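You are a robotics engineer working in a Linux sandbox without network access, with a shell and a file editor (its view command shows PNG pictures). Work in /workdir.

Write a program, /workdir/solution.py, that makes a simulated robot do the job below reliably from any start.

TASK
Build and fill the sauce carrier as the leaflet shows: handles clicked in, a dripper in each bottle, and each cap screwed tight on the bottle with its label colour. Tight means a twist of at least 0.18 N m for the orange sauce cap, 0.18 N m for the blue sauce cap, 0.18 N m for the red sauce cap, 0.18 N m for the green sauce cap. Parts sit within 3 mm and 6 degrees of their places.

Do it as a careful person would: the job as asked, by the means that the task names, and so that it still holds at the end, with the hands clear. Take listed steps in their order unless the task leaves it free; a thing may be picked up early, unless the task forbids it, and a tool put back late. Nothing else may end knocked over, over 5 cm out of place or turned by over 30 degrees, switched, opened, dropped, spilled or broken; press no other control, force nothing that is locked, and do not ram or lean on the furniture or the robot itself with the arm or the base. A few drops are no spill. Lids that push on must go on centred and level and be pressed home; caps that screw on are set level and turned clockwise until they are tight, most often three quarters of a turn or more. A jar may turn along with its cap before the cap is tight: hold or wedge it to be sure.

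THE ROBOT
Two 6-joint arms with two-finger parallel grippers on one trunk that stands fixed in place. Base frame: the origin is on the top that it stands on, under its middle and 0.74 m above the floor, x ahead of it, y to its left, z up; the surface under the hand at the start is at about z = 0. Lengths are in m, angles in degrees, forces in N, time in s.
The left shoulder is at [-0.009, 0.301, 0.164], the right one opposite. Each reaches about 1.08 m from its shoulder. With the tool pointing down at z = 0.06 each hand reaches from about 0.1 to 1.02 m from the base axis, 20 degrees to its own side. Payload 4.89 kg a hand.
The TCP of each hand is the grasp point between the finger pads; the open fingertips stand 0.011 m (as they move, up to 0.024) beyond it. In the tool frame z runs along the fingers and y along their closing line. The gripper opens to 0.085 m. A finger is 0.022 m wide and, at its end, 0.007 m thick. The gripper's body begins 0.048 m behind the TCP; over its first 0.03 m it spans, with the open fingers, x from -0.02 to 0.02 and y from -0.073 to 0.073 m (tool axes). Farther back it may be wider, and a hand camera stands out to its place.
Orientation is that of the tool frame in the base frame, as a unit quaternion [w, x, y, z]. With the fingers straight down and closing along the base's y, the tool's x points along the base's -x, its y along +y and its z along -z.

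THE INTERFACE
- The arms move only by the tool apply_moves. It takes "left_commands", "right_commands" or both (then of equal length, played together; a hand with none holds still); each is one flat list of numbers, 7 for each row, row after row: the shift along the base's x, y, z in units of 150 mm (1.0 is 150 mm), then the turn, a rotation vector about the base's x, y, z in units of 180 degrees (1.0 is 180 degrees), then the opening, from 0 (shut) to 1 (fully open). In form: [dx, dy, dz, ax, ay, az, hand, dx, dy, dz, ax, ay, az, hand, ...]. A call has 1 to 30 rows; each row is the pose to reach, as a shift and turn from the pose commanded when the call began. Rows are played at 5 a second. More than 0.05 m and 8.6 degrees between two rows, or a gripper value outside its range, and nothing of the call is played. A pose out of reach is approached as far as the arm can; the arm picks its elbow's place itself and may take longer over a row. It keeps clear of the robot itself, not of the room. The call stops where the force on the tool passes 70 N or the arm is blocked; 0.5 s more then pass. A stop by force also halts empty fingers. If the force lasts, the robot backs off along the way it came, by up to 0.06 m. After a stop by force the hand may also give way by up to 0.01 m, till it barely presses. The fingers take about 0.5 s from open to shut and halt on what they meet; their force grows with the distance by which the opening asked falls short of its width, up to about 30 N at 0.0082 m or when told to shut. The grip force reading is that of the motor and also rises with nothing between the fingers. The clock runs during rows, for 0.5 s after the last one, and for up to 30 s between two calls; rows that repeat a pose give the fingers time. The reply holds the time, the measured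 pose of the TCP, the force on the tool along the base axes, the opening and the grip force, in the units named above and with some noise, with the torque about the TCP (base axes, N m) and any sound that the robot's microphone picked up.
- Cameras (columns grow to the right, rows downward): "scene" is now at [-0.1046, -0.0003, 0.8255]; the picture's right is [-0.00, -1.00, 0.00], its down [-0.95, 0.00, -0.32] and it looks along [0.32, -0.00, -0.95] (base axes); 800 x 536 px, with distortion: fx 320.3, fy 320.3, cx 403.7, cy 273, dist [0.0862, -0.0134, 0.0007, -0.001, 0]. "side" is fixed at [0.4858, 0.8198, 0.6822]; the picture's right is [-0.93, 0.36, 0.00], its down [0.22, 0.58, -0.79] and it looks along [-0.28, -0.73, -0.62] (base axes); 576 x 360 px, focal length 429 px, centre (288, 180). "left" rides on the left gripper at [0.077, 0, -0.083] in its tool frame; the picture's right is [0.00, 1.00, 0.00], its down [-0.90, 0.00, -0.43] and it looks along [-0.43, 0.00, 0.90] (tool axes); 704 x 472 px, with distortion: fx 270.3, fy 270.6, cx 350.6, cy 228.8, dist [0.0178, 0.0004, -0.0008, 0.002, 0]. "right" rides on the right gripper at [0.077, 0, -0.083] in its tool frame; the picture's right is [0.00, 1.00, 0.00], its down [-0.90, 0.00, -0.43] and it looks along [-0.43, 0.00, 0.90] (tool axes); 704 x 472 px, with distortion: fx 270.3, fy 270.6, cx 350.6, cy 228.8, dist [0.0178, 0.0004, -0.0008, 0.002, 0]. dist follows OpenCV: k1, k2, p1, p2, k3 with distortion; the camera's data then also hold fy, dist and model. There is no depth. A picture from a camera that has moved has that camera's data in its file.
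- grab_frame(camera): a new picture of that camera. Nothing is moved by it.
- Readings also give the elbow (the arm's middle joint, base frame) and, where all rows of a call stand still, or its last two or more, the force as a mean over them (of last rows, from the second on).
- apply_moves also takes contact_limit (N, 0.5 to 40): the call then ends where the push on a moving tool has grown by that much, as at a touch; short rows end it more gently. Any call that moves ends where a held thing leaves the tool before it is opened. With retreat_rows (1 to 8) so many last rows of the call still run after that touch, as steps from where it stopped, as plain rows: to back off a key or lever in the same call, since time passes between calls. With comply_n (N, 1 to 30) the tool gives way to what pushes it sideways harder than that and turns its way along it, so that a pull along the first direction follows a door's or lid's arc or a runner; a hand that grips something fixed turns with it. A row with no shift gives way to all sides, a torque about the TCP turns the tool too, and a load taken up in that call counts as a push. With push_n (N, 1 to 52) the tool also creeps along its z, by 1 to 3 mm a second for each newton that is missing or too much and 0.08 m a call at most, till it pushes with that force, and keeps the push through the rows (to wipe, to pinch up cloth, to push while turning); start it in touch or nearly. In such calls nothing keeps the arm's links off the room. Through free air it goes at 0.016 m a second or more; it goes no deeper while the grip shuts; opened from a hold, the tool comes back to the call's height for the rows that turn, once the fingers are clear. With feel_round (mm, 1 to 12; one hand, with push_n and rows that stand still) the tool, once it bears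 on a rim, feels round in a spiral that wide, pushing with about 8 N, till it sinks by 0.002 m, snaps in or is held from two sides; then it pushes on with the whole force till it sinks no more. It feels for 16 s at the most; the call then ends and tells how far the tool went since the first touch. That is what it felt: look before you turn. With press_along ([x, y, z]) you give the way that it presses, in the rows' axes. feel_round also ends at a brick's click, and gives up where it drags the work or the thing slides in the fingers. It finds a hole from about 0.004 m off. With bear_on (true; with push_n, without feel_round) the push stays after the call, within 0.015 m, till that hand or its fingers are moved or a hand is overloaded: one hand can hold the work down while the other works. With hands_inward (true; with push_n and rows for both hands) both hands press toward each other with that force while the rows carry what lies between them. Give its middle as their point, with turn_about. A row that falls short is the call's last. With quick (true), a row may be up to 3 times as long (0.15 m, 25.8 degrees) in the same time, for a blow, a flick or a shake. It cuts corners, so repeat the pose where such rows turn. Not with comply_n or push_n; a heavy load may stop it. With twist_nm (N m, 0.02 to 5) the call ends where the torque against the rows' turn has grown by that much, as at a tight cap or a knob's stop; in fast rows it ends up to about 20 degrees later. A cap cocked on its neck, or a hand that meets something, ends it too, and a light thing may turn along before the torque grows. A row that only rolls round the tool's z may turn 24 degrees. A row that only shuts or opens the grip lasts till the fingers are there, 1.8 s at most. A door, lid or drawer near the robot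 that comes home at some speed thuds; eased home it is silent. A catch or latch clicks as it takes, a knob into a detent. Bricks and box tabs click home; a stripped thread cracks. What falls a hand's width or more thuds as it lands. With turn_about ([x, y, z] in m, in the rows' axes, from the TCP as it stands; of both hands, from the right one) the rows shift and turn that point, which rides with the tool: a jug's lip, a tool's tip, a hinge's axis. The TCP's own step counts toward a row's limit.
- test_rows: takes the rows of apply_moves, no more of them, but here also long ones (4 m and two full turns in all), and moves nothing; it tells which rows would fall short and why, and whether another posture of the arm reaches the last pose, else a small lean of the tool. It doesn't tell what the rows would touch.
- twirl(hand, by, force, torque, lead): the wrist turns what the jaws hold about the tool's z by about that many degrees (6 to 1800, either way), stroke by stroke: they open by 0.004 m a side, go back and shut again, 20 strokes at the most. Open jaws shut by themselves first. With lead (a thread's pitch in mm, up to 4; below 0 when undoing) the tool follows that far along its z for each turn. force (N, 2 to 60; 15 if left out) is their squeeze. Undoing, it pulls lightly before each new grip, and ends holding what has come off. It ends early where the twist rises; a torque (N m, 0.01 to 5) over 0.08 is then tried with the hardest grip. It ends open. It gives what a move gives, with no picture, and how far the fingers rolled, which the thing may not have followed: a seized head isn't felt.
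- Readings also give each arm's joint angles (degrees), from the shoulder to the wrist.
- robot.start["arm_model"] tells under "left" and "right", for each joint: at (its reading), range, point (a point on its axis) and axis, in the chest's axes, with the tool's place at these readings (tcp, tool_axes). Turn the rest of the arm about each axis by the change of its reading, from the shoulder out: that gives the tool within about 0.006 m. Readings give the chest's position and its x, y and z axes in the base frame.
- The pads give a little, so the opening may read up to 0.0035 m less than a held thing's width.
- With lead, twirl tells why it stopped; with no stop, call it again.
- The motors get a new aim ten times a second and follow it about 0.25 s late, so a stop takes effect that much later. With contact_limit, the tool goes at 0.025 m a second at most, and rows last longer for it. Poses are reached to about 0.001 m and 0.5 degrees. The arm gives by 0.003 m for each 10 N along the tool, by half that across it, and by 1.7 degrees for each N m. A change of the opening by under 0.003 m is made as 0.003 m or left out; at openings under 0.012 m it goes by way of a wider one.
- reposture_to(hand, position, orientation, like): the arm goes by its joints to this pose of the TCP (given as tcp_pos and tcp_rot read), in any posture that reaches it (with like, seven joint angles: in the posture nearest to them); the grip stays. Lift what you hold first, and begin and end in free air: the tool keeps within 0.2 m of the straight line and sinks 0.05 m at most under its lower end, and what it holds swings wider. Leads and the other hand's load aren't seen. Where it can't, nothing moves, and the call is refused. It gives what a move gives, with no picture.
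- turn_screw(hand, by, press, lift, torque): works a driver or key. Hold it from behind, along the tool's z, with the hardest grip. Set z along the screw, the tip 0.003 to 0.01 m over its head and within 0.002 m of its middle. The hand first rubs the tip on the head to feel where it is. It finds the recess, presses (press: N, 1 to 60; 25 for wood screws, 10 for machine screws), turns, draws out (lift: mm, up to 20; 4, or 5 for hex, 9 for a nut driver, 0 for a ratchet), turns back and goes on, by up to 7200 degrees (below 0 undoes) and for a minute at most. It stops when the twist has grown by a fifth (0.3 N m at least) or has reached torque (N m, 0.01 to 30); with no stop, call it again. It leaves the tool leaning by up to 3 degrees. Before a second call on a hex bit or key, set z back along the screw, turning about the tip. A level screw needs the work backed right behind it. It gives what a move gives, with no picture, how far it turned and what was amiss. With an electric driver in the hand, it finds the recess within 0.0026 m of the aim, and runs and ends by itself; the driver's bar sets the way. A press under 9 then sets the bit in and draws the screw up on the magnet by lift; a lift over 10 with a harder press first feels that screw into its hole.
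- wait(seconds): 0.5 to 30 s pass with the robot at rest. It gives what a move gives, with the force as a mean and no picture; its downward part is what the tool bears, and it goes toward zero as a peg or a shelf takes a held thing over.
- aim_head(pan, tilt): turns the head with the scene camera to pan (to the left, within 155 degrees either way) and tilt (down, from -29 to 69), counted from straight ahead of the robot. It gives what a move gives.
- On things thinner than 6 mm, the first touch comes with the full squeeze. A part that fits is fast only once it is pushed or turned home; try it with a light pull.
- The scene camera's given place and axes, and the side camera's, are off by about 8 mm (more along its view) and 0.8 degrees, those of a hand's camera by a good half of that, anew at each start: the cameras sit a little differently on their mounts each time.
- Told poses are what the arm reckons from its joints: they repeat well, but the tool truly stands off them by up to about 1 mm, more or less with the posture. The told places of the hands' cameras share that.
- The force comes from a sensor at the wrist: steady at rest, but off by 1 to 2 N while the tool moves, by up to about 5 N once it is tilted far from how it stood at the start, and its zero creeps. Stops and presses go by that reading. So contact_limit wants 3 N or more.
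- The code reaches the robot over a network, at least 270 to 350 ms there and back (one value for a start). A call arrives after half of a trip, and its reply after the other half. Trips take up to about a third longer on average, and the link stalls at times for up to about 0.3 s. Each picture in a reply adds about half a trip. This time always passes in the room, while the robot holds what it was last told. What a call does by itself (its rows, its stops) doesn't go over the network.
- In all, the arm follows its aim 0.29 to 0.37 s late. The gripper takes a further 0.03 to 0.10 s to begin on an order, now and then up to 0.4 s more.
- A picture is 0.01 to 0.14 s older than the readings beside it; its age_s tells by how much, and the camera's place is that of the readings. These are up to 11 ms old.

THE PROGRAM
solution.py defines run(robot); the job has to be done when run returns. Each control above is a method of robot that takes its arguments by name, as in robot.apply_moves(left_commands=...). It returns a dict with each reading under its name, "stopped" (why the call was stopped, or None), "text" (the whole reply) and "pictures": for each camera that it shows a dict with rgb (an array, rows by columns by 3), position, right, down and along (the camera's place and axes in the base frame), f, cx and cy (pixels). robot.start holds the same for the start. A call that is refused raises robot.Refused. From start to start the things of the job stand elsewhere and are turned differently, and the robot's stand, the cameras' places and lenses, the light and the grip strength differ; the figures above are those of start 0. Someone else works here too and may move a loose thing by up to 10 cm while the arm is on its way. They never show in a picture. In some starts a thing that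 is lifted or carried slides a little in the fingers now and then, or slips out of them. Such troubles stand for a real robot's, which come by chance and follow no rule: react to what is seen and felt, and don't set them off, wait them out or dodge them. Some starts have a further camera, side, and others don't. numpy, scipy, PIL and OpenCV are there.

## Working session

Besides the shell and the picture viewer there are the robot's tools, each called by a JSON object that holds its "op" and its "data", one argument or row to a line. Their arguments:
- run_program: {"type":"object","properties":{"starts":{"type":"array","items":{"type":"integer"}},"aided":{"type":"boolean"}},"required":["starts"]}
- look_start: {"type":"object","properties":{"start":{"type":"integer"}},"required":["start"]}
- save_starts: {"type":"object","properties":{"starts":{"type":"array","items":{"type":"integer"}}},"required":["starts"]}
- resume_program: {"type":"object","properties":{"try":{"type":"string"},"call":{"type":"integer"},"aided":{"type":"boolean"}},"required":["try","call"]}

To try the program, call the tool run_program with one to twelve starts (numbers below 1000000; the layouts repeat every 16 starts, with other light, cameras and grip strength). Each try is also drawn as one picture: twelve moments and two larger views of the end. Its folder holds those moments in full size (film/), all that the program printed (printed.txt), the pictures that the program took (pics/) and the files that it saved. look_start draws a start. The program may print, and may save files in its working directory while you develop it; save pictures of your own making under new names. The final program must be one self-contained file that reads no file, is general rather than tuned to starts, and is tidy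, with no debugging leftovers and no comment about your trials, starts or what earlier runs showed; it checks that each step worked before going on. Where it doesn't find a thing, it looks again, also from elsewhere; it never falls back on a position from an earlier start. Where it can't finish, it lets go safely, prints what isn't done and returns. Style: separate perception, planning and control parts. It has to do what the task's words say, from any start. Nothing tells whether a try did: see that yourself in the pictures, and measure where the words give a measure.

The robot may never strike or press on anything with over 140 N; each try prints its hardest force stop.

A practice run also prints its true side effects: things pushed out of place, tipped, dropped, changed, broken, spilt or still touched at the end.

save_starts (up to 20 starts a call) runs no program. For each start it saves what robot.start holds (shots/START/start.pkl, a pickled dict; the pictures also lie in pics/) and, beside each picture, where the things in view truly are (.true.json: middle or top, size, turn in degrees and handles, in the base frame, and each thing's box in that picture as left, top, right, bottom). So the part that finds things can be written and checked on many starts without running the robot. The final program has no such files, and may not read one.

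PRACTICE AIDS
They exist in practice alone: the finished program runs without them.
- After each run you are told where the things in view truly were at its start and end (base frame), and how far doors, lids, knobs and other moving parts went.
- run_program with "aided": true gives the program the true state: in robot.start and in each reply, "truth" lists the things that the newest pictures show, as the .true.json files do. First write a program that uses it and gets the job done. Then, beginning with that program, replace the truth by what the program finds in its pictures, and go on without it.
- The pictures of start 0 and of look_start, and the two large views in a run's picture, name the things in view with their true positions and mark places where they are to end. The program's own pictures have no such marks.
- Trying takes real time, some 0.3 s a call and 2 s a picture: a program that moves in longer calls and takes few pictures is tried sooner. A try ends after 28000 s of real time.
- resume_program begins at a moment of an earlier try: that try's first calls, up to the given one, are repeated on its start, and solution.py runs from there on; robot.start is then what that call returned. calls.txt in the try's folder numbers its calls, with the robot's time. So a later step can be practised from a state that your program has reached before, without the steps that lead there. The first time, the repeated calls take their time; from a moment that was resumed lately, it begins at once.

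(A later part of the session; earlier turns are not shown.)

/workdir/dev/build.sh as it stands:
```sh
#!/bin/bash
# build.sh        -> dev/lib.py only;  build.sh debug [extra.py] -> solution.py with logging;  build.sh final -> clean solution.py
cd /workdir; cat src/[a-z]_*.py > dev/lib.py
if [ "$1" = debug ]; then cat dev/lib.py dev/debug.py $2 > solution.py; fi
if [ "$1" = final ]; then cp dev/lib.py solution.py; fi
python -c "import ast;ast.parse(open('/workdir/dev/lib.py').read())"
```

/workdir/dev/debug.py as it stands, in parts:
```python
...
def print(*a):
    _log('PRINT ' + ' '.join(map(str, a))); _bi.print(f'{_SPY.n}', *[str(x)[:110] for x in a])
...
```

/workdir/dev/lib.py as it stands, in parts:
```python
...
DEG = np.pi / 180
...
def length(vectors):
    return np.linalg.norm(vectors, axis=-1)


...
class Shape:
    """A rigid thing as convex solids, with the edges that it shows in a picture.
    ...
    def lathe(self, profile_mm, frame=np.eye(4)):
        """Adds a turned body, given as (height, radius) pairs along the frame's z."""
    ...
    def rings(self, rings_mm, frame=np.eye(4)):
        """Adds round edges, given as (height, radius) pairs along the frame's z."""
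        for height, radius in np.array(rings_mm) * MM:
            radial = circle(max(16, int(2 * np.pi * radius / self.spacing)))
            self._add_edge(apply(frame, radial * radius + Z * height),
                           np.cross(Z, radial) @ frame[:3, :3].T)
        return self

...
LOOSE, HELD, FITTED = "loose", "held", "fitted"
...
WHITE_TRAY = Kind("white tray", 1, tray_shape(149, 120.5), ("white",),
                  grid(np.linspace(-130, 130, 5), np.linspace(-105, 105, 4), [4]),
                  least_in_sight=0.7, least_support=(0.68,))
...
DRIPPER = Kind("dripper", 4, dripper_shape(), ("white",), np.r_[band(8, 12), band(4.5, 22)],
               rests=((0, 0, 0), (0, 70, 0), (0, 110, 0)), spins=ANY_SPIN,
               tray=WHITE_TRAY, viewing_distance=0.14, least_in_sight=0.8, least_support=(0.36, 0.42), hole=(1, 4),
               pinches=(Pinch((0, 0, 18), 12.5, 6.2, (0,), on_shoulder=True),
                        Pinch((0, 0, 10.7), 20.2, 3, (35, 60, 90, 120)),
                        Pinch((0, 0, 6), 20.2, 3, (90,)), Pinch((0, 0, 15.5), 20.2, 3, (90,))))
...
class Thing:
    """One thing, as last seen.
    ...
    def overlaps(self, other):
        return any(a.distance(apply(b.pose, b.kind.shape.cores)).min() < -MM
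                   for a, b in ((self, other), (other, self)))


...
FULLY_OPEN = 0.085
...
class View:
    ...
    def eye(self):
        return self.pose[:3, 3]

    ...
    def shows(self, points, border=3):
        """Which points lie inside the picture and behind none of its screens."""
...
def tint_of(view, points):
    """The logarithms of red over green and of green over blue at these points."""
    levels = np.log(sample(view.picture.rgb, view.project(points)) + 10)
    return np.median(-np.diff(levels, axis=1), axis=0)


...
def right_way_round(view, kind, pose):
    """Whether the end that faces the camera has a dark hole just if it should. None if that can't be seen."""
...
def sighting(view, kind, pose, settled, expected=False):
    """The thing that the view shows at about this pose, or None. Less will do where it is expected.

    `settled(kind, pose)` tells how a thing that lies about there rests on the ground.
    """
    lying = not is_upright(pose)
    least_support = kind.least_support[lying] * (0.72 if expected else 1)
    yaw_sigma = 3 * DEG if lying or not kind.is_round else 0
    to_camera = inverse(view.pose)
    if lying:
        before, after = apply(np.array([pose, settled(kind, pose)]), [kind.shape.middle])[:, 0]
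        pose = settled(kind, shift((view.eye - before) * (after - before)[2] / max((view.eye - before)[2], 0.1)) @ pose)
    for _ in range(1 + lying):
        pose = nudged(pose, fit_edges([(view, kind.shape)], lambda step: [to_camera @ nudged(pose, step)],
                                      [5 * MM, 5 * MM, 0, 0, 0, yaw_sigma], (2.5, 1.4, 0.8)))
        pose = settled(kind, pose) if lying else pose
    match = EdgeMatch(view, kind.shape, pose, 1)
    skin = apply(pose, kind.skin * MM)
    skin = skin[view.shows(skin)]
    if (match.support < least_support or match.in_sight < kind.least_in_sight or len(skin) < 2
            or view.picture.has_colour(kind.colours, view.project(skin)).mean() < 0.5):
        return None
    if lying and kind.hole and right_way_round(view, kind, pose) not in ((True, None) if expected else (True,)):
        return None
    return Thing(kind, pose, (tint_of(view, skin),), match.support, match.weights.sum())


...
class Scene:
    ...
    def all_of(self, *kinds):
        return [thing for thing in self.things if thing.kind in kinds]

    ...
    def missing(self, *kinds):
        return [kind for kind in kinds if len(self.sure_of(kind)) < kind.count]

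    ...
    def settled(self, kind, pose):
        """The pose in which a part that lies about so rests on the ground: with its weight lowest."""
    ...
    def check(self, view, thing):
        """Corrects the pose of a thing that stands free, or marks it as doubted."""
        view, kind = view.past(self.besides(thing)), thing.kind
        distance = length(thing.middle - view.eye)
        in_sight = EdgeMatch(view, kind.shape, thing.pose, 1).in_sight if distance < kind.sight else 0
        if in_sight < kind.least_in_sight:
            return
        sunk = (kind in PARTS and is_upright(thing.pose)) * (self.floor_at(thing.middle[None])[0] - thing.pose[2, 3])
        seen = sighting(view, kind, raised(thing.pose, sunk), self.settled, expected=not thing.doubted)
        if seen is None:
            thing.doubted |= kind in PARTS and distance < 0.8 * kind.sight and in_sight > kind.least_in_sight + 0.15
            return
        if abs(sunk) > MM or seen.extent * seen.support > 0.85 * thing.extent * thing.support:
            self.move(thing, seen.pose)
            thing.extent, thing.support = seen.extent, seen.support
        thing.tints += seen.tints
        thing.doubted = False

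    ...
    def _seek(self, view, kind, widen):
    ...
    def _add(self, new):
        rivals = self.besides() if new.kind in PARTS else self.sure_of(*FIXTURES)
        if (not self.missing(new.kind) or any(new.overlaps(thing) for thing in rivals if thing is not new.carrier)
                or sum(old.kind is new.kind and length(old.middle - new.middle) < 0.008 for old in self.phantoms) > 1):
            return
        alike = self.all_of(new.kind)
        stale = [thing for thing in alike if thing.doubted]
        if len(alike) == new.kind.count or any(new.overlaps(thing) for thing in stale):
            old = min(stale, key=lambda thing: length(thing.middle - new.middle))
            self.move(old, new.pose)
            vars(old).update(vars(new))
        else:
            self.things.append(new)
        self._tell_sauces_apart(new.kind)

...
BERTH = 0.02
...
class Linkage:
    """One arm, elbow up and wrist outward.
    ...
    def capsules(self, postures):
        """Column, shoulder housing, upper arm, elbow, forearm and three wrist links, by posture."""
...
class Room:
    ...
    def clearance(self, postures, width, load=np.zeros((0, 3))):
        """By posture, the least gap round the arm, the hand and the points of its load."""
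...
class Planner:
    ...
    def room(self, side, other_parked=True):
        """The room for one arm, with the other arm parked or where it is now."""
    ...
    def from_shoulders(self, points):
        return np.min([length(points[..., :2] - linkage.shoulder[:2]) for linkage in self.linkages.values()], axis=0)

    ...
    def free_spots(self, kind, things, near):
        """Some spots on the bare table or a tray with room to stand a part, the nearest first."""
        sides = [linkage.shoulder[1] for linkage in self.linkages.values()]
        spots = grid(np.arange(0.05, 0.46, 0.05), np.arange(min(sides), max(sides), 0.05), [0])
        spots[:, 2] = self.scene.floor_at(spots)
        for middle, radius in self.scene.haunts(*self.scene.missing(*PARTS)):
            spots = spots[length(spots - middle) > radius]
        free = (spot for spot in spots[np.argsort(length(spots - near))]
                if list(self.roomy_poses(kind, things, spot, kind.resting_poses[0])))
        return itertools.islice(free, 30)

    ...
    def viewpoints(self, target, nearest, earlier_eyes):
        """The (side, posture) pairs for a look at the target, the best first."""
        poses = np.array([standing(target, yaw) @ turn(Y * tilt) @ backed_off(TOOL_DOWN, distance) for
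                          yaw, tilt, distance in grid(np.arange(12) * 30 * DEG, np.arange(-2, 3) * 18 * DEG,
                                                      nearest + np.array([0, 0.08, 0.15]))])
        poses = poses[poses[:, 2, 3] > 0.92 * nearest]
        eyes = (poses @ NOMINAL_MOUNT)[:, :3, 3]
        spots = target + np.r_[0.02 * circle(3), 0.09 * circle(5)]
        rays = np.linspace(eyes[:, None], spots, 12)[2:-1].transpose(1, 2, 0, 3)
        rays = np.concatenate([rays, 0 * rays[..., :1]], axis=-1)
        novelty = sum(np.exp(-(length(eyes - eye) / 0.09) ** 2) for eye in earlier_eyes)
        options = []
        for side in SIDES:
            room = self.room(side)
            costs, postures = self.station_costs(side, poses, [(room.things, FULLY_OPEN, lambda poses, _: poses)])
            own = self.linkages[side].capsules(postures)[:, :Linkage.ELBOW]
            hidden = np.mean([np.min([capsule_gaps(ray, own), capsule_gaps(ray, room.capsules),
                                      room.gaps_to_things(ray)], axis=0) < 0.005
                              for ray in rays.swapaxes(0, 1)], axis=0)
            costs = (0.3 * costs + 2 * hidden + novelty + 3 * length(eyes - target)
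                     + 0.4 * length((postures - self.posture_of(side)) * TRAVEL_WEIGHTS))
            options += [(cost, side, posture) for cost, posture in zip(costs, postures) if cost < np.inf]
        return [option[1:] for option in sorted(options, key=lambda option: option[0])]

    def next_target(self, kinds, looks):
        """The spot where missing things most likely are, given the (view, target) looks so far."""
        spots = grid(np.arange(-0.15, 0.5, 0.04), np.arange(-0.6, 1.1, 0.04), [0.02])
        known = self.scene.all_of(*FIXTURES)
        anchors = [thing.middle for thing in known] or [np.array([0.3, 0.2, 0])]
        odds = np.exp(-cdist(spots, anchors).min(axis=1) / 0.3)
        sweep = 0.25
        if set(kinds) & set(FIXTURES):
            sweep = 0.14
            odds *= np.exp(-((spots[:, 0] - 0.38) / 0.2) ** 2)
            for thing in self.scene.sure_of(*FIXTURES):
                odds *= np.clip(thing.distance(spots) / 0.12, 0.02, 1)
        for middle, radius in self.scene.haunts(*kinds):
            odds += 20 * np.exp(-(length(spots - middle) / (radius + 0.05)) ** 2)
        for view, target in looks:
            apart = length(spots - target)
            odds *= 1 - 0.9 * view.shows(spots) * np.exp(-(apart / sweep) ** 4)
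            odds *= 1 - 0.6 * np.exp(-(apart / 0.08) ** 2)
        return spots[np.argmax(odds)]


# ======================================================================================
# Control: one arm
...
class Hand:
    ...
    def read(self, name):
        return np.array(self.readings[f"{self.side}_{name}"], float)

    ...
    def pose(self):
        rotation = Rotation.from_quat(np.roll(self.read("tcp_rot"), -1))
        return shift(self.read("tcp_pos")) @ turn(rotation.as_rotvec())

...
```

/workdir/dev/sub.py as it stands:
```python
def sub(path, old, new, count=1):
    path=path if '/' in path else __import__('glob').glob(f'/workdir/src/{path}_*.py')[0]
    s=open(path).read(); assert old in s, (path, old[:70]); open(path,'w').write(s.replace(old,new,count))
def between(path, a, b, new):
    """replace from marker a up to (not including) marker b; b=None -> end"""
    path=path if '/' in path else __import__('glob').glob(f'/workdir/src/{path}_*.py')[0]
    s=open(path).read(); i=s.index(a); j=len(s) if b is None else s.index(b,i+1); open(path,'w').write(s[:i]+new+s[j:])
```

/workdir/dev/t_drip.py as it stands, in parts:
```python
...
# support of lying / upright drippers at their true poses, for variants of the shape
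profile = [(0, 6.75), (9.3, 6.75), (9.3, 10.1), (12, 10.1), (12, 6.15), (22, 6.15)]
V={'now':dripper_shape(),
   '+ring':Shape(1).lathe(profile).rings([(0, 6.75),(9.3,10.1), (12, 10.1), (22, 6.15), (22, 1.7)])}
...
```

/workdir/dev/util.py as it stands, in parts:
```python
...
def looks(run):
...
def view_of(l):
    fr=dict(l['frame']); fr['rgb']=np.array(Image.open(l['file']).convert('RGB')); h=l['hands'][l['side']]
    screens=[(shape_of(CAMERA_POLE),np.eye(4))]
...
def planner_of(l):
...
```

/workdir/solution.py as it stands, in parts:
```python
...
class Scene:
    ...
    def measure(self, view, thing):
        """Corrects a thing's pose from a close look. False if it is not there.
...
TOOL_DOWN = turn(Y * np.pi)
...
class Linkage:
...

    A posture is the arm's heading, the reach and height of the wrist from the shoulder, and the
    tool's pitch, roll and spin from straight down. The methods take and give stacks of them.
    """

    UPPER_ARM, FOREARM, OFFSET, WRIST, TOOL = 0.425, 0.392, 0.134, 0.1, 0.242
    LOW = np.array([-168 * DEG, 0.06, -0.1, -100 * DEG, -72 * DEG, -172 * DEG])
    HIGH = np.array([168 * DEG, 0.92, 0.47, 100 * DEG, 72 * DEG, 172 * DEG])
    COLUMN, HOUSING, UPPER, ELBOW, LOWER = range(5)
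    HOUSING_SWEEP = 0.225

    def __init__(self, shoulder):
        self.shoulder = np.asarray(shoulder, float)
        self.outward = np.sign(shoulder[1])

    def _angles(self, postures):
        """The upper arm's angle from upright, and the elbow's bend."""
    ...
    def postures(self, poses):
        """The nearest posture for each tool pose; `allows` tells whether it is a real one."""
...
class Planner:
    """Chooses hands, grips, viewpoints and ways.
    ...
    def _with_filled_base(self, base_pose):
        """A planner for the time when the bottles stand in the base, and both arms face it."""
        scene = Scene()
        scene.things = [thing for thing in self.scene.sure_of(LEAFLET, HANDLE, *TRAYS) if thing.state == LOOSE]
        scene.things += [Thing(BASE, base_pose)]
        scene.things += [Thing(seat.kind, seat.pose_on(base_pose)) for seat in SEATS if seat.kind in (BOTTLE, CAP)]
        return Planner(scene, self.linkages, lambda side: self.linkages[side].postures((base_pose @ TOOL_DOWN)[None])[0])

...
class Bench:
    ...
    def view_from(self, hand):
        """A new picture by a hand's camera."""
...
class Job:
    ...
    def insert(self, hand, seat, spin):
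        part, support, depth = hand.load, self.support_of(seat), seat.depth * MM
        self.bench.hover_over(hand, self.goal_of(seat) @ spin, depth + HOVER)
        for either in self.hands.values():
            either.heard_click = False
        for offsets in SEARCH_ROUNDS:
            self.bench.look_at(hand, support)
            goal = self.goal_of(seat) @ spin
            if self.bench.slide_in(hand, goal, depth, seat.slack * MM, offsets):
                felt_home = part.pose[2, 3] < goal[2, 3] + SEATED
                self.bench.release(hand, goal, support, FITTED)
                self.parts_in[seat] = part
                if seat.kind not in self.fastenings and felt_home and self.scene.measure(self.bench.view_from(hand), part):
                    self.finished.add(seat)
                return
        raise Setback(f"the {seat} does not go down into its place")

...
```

```bash
cd /workdir && cat > dev/tmp.py <<'E'
from sub import *
sub('c','''    profile = [(0, 6.75), (9.3, 6.75), (9.3, 10.1), (12, 10.1), (12, 6.15), (22, 6.15)]
    return Shape(1).lathe(profile).rings([(0, 6.75), (12, 10.1), (22, 6.15), (22, 1.7)])''',
'''    profile = [(0, 5.9), (9.2, 6.75), (9.2, 10), (12.2, 10), (12.2, 6.15), (22, 6.05)]
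    return Shape(1).lathe(profile).rings([(0, 5.9), (9.2, 10), (12.2, 10), (22, 6.05), (22, 1.7)])''')
sub('e','''    if lying and kind.hole and right_way_round(view, kind, pose) not in ((True, None) if expected else (True,)):
        return None
    return Thing(kind, pose, (tint_of(view, skin),), match.support, match.weights.sum())''',
'''    way_round = right_way_round(view, kind, pose) if kind.hole else True
    if way_round is False:
        return None
    return Thing(kind, pose, (tint_of(view, skin),), match.support, match.weights.sum(),
                 doubted=lying and not (way_round or expected))''')
sub('e','''    `settled(kind, pose)` tells how a thing that lies about there rests on the ground.
    """''','''    `settled(kind, pose)` tells how a thing that lies about there rests on the ground. One that lies
    so that its ends can't be told apart is doubted.
    """''')
sub('e','''        thing.tints += seen.tints
        thing.doubted = False''','''        thing.tints += seen.tints
        thing.doubted = seen.doubted''')
sub('e','''        if (not self.missing(new.kind) or any(new.overlaps(thing) for thing in rivals if thing is not new.carrier)
                or sum(old.kind is new.kind and length(old.middle - new.middle) < 0.008 for old in self.phantoms) > 1):
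            return''','''        belied = [old for old in self.phantoms
                  if old.kind is new.kind and max(length(old.middle - new.middle), length(old.top - new.top)) < 0.008]
        if (not self.missing(new.kind) or len(belied) > 1
                or any(new.overlaps(thing) for thing in rivals if thing is not new.carrier)):
            return''')
sub('g','''            own = self.linkages[side].capsules(postures)[:, :Linkage.ELBOW]
''','''            for opening in 0, FULLY_OPEN / 2, FULLY_OPEN:
                costs[room.clearance(postures, opening) < BERTH] = np.inf
            own = self.linkages[side].capsules(postures)[:, :Linkage.ELBOW]
''')
sub('g','''        for view, target in looks:
            apart = length(spots - target)
            odds *= 1 - 0.9 * view.shows(spots) * np.exp(-(apart / sweep) ** 4)
            odds *= 1 - 0.6 * np.exp(-(apart / 0.08) ** 2)
''','''        for view, target in looks:
            plain = view.shows(spots) & (length(spots - view.eye) < 0.9 * min(kind.sight for kind in kinds))
            odds *= 1 - 0.9 * plain * np.exp(-(length(spots - target) / sweep) ** 4)
        for thing in self.scene.all_of(*kinds):
            odds += 20 * thing.doubted * np.exp(-(length((spots - thing.middle)[:, :2]) / 0.04) ** 2)
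        for _, target in looks:
            odds *= 1 - 0.6 * np.exp(-(length(spots - target) / 0.08) ** 2)
''')
sub('g','''        free = (spot for spot in spots[np.argsort(length(spots - near))]
''','''        free = (spot for spot in spots[np.argsort(length(spots - near) + 0.15 * (self.from_shoulders(spots) < 0.25))]
''')
E
cd dev && python tmp.py && cd .. && dev/build.sh && cat > dev/t_drip3.py <<'E'
from util import *
# false drippers: search each look with all loose drippers forgotten
for run in sys.argv[1:]:
    n=0
    for l in looks(run):
        if not l['file']: continue
        sc,P=planner_of(l); h=l['hands'][l['side']]; eye=(h['pose']@h['mount'])[:3,3]
        if not sc.all_of(WHITE_TRAY) or length((sc.all_of(WHITE_TRAY)[0].middle-eye)[:2])>.3 or eye[2]>.3: continue
        v=view_of(l); n+=1
        sc.things=[x for x in sc.things if not (x.kind is DRIPPER and x.state!=HELD)]
        sc._seek(v,DRIPPER,0.05)
        T=[t for t in l['truth'] if 'dripper' in t['name']]
        for x in sc.all_of(DRIPPER):
            if x.state==HELD: continue
            t=min(T,key=lambda t:length(t['centre']-x.middle),default=None)
            tilt=np.arccos(x.pose[2,2])/DEG
            d=length(t['centre']-x.middle) if t else 9
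            if d>.004 or abs(t.get('tilt',0)-tilt)>10 or tilt>10: print(run,l['n'],'BAD' if d>.004 or abs(t.get('tilt',0)-tilt)>10 else 'ok',x.middle*1000,'tilt %.0f'%tilt,'true',t and t.get('tilt',0),'d %.3f sup %.2f'%(d,x.support),'hint' if x.doubted else '',flush=True)
    print(run,n,'looks')
E
cd dev && (timeout 560 python t_drip3.py 028_start68 028_start64 028_start66 > /tmp/o1 & timeout 560 python t_drip3.py 026_start52 028_start70 028_start72 028_start73 028_start79 > /tmp/o2; wait); cat /tmp/o1 /tmp/o2
```

```text
028_start68 339 ok [ 391.02 -179.05   13.71] tilt 112 true 111 d 0.001 sup 0.46 hint
028_start68 393 ok [ 390.65 -178.92   13.71] tilt 112 true 111 d 0.001 sup 0.49 
028_start68 395 ok [ 390.59 -179.33   13.71] tilt 112 true 111 d 0.001 sup 0.51 
028_start68 405 ok [ 398.41 -179.54   13.71] tilt 112 true 111 d 0.001 sup 0.49 
028_start68 407 ok [ 398.33 -179.86   13.71] tilt 112 true 111 d 0.000 sup 0.53 
028_start68 417 ok [ 398.82 -180.02   13.71] tilt 112 true 113 d 0.001 sup 0.49 
028_start68 419 BAD [ 399.13 -182.22   15.  ] tilt 0 true 113 d 0.003 sup 0.38 
028_start68 457 ok [ 400.   -183.     13.71] tilt 112 true 113 d 0.002 sup 0.46 hint
028_start68 474 ok [ 399.4  -183.28   13.71] tilt 112 true 113 d 0.001 sup 0.52 
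028_start68 476 ok [ 399.09 -183.15   13.82] tilt 109 true 113 d 0.001 sup 0.43 hint
028_start68 478 ok [ 399.31 -183.74   13.71] tilt 112 true 113 d 0.002 sup 0.51 hint
028_start68 532 BAD [ 398.93 -183.92   13.85] tilt 66 true 113 d 0.001 sup 0.45 hint
028_start68 542 BAD [ 398.81 -184.93   13.85] tilt 66 true 113 d 0.002 sup 0.43 hint
028_start68 590 BAD [ 399.49 -185.92   15.  ] tilt 0 true 113 d 0.003 sup 0.39 
028_start68 619 ok [ 399.86 -183.04   13.82] tilt 109 true 113 d 0.002 sup 0.54 hint
028_start68 73 looks
028_start64 32 looks
028_start66 41 looks
026_start52 369 ok [ 390.43 -179.27   13.71] tilt 112 true 110 d 0.001 sup 0.62 
026_start52 375 ok [ 390.7  -180.03   13.71] tilt 112 true 110 d 0.001 sup 0.49 
026_start52 396 ok [ 201.42 -120.17    9.85] tilt 66 true 68 d 0.001 sup 0.57 
026_start52 38 looks
028_start70 93 BAD [297.37 346.72  15.  ] tilt 0 true 0 d 0.007 sup 0.38 
028_start70 35 looks
028_start72 27 looks
028_start73 35 looks
028_start79 48 BAD [236.87  44.39  15.  ] tilt 0 true 0 d 0.008 sup 0.39 
028_start79 34 looks
```

```bash
cd /workdir && dev/build.sh final && cat > dev/lint.py <<'E'
import ast,re,collections
s=open('/workdir/dev/lib.py').read(); t=ast.parse(s)
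used=collections.Counter()
for n in ast.walk(t):
    if isinstance(n,ast.Name) and isinstance(n.ctx,ast.Load): used[n.id]+=1
    if isinstance(n,ast.Attribute) and isinstance(n.ctx,ast.Load): used[n.attr]+=1
for n in ast.walk(t):
    names=[]
    if isinstance(n,(ast.FunctionDef,ast.ClassDef)): names=[n.name]
    if isinstance(n,ast.Name) and isinstance(n.ctx,ast.Store): names=[n.id]
    if isinstance(n,ast.Attribute) and isinstance(n.ctx,ast.Store): names=[n.attr]
    if isinstance(n,ast.arg): names=[n.arg]
    if isinstance(n,(ast.Import,ast.ImportFrom)): names=[a.asname or a.name for a in n.names]
    for x in names:
        if not used[x] and x!='_' and not x.startswith('__'): print('unused',x,n.lineno)
for f in ast.walk(t):
    if isinstance(f,ast.FunctionDef):
        ld={n.id for n in ast.walk(f) if isinstance(n,ast.Name) and isinstance(n.ctx,ast.Load)}
        st={n.id for n in ast.walk(f) if isinstance(n,ast.Name) and isinstance(n.ctx,ast.Store)}|{a.arg for a in f.args.args}
        for x in st-ld-{'_','self'}: print('unused local',f.name,x)
for i,l in enumerate(s.splitlines(),1):
    if len(l)>120: print('long',i,len(l),l.strip()[:60])
print(len(s.splitlines()),'lines')
E
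python dev/lint.py; cat src/a_head.py; cat src/h_hand.py
```

```text
unused COLUMN 1253
long 1706 121 return Planner(scene, self.linkages, lambda side: self.linka
long 2252 123 if seat.kind not in self.fastenings and felt_home and self.s
2444 lines
"""Build and fill the sauce carrier with two arms.

The file has five parts: geometry, the kit's shapes, perception, planning and control.
Lengths are in metres and angles in radians unless a name says otherwise. A pose is a
4 x 4 matrix. Each part's own frame has its origin in the middle of its foot, z up.
"""
import copy
import itertools
from dataclasses import dataclass
from functools import cached_property, lru_cache

import cv2
import numpy as np
from scipy.optimize import linear_sum_assignment, linprog
from scipy.sparse.csgraph import dijkstra
from scipy.spatial.distance import cdist
from scipy.spatial.transform import Rotation

MM = 0.001
DEG = np.pi / 180
X, Y, Z = np.eye(3)




# ======================================================================================
# Control: one arm
# ======================================================================================

ROW_UNITS = np.array([0.15] * 3 + [np.pi] * 3)
BRISK, STEADY, CAREFUL, CREEP = 0.042, 0.016, 0.005, 0.002  # metres per row
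TURN_PER_ROW = 7.5 * DEG
TIPPING_FORCE, TIPPING_TORQUE = 2.5, 0.2


class Setback(Exception):
    """Something did not go as planned; the step can be tried again."""


class Hindrance(Setback):
    """An arm did not get to a posture, or could not work there."""

    def __init__(self, side, posture, reason):
        super().__init__(f"the {side} arm {reason}")
        self.side, self.posture = side, posture


class Hand:
    """Moves one arm and reads its sensors. `readings` is shared by both hands."""

    def __init__(self, robot, readings, side):
        self.robot, self.readings, self.side = robot, readings, side
        shoulder = np.add(robot.start["arm_model"][side]["point"][0], robot.start["chest position"])
        self.linkage = Linkage(shoulder)
        self.mount, self.gains = NOMINAL_MOUNT, np.ones(3)
        self.opening = FULLY_OPEN
        self.load, self.load_width = None, 0.0
        self.load_pose = self.load_as_grasped = None
        self.among_things = False
        self.heard_click = False

    def read(self, name):
        return np.array(self.readings[f"{self.side}_{name}"], float)

    @property
    def pose(self):
        rotation = Rotation.from_quat(np.roll(self.read("tcp_rot"), -1))
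        return shift(self.read("tcp_pos")) @ turn(rotation.as_rotvec())

    @property
    def height(self):
        return self.read("tcp_pos")[2]

    @property
    def twist(self):
        return self.read("ft_torque")[2]

    @property
    def posture(self):
        return self.posture_for(self.pose)

    def posture_for(self, pose):
        return self.linkage.postures(pose[None])[0]

    @property
    def width(self):
        return float(np.clip(self.read("width"), 0, FULLY_OPEN))

    @property
    def load_points(self):
        return apply(self.load_pose, self.load.kind.shape.extremes) if self.load else np.zeros((0, 3))

    def picture(self):
        return Picture(self.robot.grab_frame(camera=self.side)["pictures"][self.side], self.gains)

    def send(self, steps, **options):
        """Plays one row for each step from the present pose. True if a touch ended it early."""
        rows = np.c_[np.array(steps) / ROW_UNITS, np.full(len(steps), self.opening / FULLY_OPEN)]
        try:
            reply = self.robot.apply_moves(**{f"{self.side}_commands": rows.ravel().tolist()}, **options)
        except self.robot.Refused as refusal:
            raise Setback(f"a move was refused: {refusal}") from refusal
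        self.readings.clear()
        self.readings.update(reply)
        self.among_things |= "contact_limit" in options
        self.heard_click |= any(sound in str(reply.get("heard")) for sound in ("snap", "click"))
        self._check_load()
        stopped = bool(reply["stopped"]) and (bool(self.load) or "left the tool" not in reply["stopped"])
        if stopped and "contact_limit" not in options:
            raise Hindrance(self.side, self.posture, reply["stopped"])
        return stopped

    def _check_load(self):
        part = self.load
        if part:
            part.pose = self.pose @ self.load_pose
            if self.width < 0.5 * self.load_width:
                self.load, part.state, part.doubted = None, LOOSE, True
                raise Setback(f"the {part.kind.name} slipped out of the fingers")

    def _travel(self, poses_at, stride, **options):
        """Goes along poses_at(0..1), setting off and arriving gently."""
        way = poses_at(np.linspace(0, 1, 21))
        steps = 20 * np.array([difference(after, before) for before, after in zip(way, way[1:])])
        rows = max(length(steps[:, :3]).max() / stride, length(steps[:, 3:]).max() / TURN_PER_ROW, 1)
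        calls = int(max(rows // 29, length(steps[:, 3:]).max() // (165 * DEG))) + 1
        paces = np.r_[0.5, np.ones(int(np.ceil(rows / calls)) - 1), 0.5]
        for call in range(calls):
            poses = poses_at((call + np.cumsum(paces) / paces.sum()) / calls)
            if self.send([difference(pose, self.pose) for pose in poses], **options):
                return True
            if length(difference(poses[-1], self.pose) * [1, 1, 1, 0.1, 0.1, 0.1]) > 6 * MM:
                raise Hindrance(self.side, self.posture, "fell short of its aim")
        return False

    def follow(self, route):
        self.among_things = False
        for posture in route:
            start = self.posture
            self._travel(lambda shares: self.linkage.poses(start + np.outer(shares, posture - start)), BRISK)

    def glide(self, pose, stride=STEADY, **options):
        """Goes straight to a pose. With contact_limit, True if it touched something on the way."""
        start = self.pose
        step = difference(pose, start)
        return self._travel(lambda shares: [nudged(start, share * step) for share in shares], stride, **options)

    def close_in(self, pose):
        """Goes to a pose along the tool's z, feeling for anything in the way."""
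        self.glide(backed_off(pose, 0.04))
        if self.glide(pose, CAREFUL, contact_limit=6):
            raise Hindrance(self.side, self.posture, "met something")
        self.settle_at(pose)

    def settle_at(self, pose, beyond=0.0):
        """Makes small corrections till the TCP, or a point beyond it, is as near to its aim as the arm allows."""
        for tolerance in np.array([0.3, 0.35, 0.4, 0.5, 0.65]) * MM:
            error = difference(pose, self.pose)
            if beyond:
                error = np.r_[apply(pose - self.pose, beyond * Z), 0, 0, 0]
            if length(error * [1, 1, 0.2, 0, 0, 0.06]) < tolerance:
                return
            self.send([error])

    def set_opening(self, opening):
        self.opening = min(opening, FULLY_OPEN)
        self.send(np.zeros((2, 6)))

    def pinch(self, width):
        """Shuts the fingers on something of this width. If there is none, they open again."""
        self.set_opening(0)
        closed_on_it = max(width - 4.5 * MM, 0.4 * width) < self.width < width + 3 * MM
        if not closed_on_it:
            self.set_opening(max(width, self.width) + FINGER_PLAY)
        return closed_on_it

    def hold(self, part, pose_in_tool):
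        self.load, self.load_width = part, self.width
        self.load_pose = self.load_as_grasped = pose_in_tool
        part.state, part.carrier = HELD, None

    def let_go(self):
        if self.load:
            self.load.state, self.load = LOOSE, None
        self.set_opening(self.width + FINGER_PLAY)

    def back_off(self):
        self.send(np.linspace(0, difference(backed_off(self.pose, STAND_OFF), self.pose), 6)[1:])
        self.among_things = False

    def withdraw(self):
        """Lets go of whatever the fingers hold, and backs out from among the things."""
        if self.opening == 0 and self.width > 2 * MM:
            self.let_go()
        if self.among_things:
            self.back_off()

    def touch_down(self, reach):
        """Goes down, by this much at most, till the tool or its load bears on something."""
        return self.glide(raised(self.pose, -reach), CREEP, contact_limit=5)

    def wiggle_in(self):
        """Lowers a long load by 0.008 m in small circles, in which each of its ends finds its groove.

        True if it still bears on something. An end that bears alone tips the load between the
        pads under a small force, but its torque shows.
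        """
        start, force, torque = self.pose, self.read("force"), self.read("ft_torque")
        shares = np.linspace(0, 1, 31)[1:, None]
        circles = 1.7 * MM * np.sin(np.pi * shares) ** 0.4 * np.resize(circle(8), (30, 3))
        touched = self.send(np.c_[circles - 8 * MM * shares * Z, np.zeros((30, 3))], contact_limit=10)
        bearing = (self.read("force") - force)[2] / TIPPING_FORCE
        tipping = abs((self.read("ft_torque") - torque) @ start[:3, 1]) / TIPPING_TORQUE
        return touched or (bearing > 0.5 and tipping > 0.5 and bearing + tipping > 1.3)

    def press(self, force):
        """Presses down on what the tool touches, and keeps pressing."""
        self.send(np.zeros((8, 6)), push_n=force, press_along=[0, 0, -1], bear_on=True)

    def ease_off(self, sideways=(0, 0)):
        """Ends a hard press, in which the arm has sprung back by about 0.02 m and given way sideways."""
        self.send(np.linspace(0, np.r_[sideways, 0.022, 0, 0, 0], 6)[1:])

    def spin_to(self, spin, point, per_row=TURN_PER_ROW, **options):
        """Turns the upright tool to this spin, keeping it at the point, or over it while it pushes."""
        for remaining_calls in range(int(abs(spin - self.posture[5]) // (170 * DEG)) + 1, 0, -1):
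            angle = (spin - self.posture[5]) / remaining_calls
            height = self.height if "push_n" in options else point[2]
            upright = standing(np.r_[point[:2], height], yaw_of(self.pose @ TOOL_DOWN)) @ TOOL_DOWN
            angles = np.linspace(0, angle, int(abs(angle) / per_row) + 2)
            self.send([difference(pose, self.pose) for pose in upright @ turn(np.outer(angles, -Z))], **options)
```

```bash
cd /workdir && cat > dev/tmp.py <<'E'
from sub import *
sub('f','    COLUMN, HOUSING, UPPER, ELBOW, LOWER = range(5)','    HOUSING, UPPER, ELBOW, LOWER = range(1, 5)')
sub('g','''        return Planner(scene, self.linkages, lambda side: self.linkages[side].postures((base_pose @ TOOL_DOWN)[None])[0])''',
'''        facing = {side: linkage.postures((base_pose @ TOOL_DOWN)[None])[0] for side, linkage in self.linkages.items()}
        return Planner(scene, self.linkages, facing.get)''')
sub('i','''                if seat.kind not in self.fastenings and felt_home and self.scene.measure(self.bench.view_from(hand), part):
''','''                if (seat.kind not in self.fastenings and felt_home
                        and self.scene.measure(self.bench.view_from(hand), part)):
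''')
s=open('/workdir/src/a_head.py').read(); open('/workdir/src/a_head.py','w').write(s.rstrip('\n')+'\n')
b=open('/workdir/src/b_geometry.py').read(); open('/workdir/src/b_geometry.py','w').write('\n\n'+b.lstrip('\n'))
E
cd dev && python tmp.py && cd .. && dev/build.sh final && python dev/lint.py && sed -n 17,28p solution.py && python -c "import solution"
```

```text
2446 lines
from scipy.spatial.transform import Rotation

MM = 0.001
DEG = np.pi / 180
X, Y, Z = np.eye(3)


# ======================================================================================
# Geometry
# ======================================================================================

def shift(vector):
```

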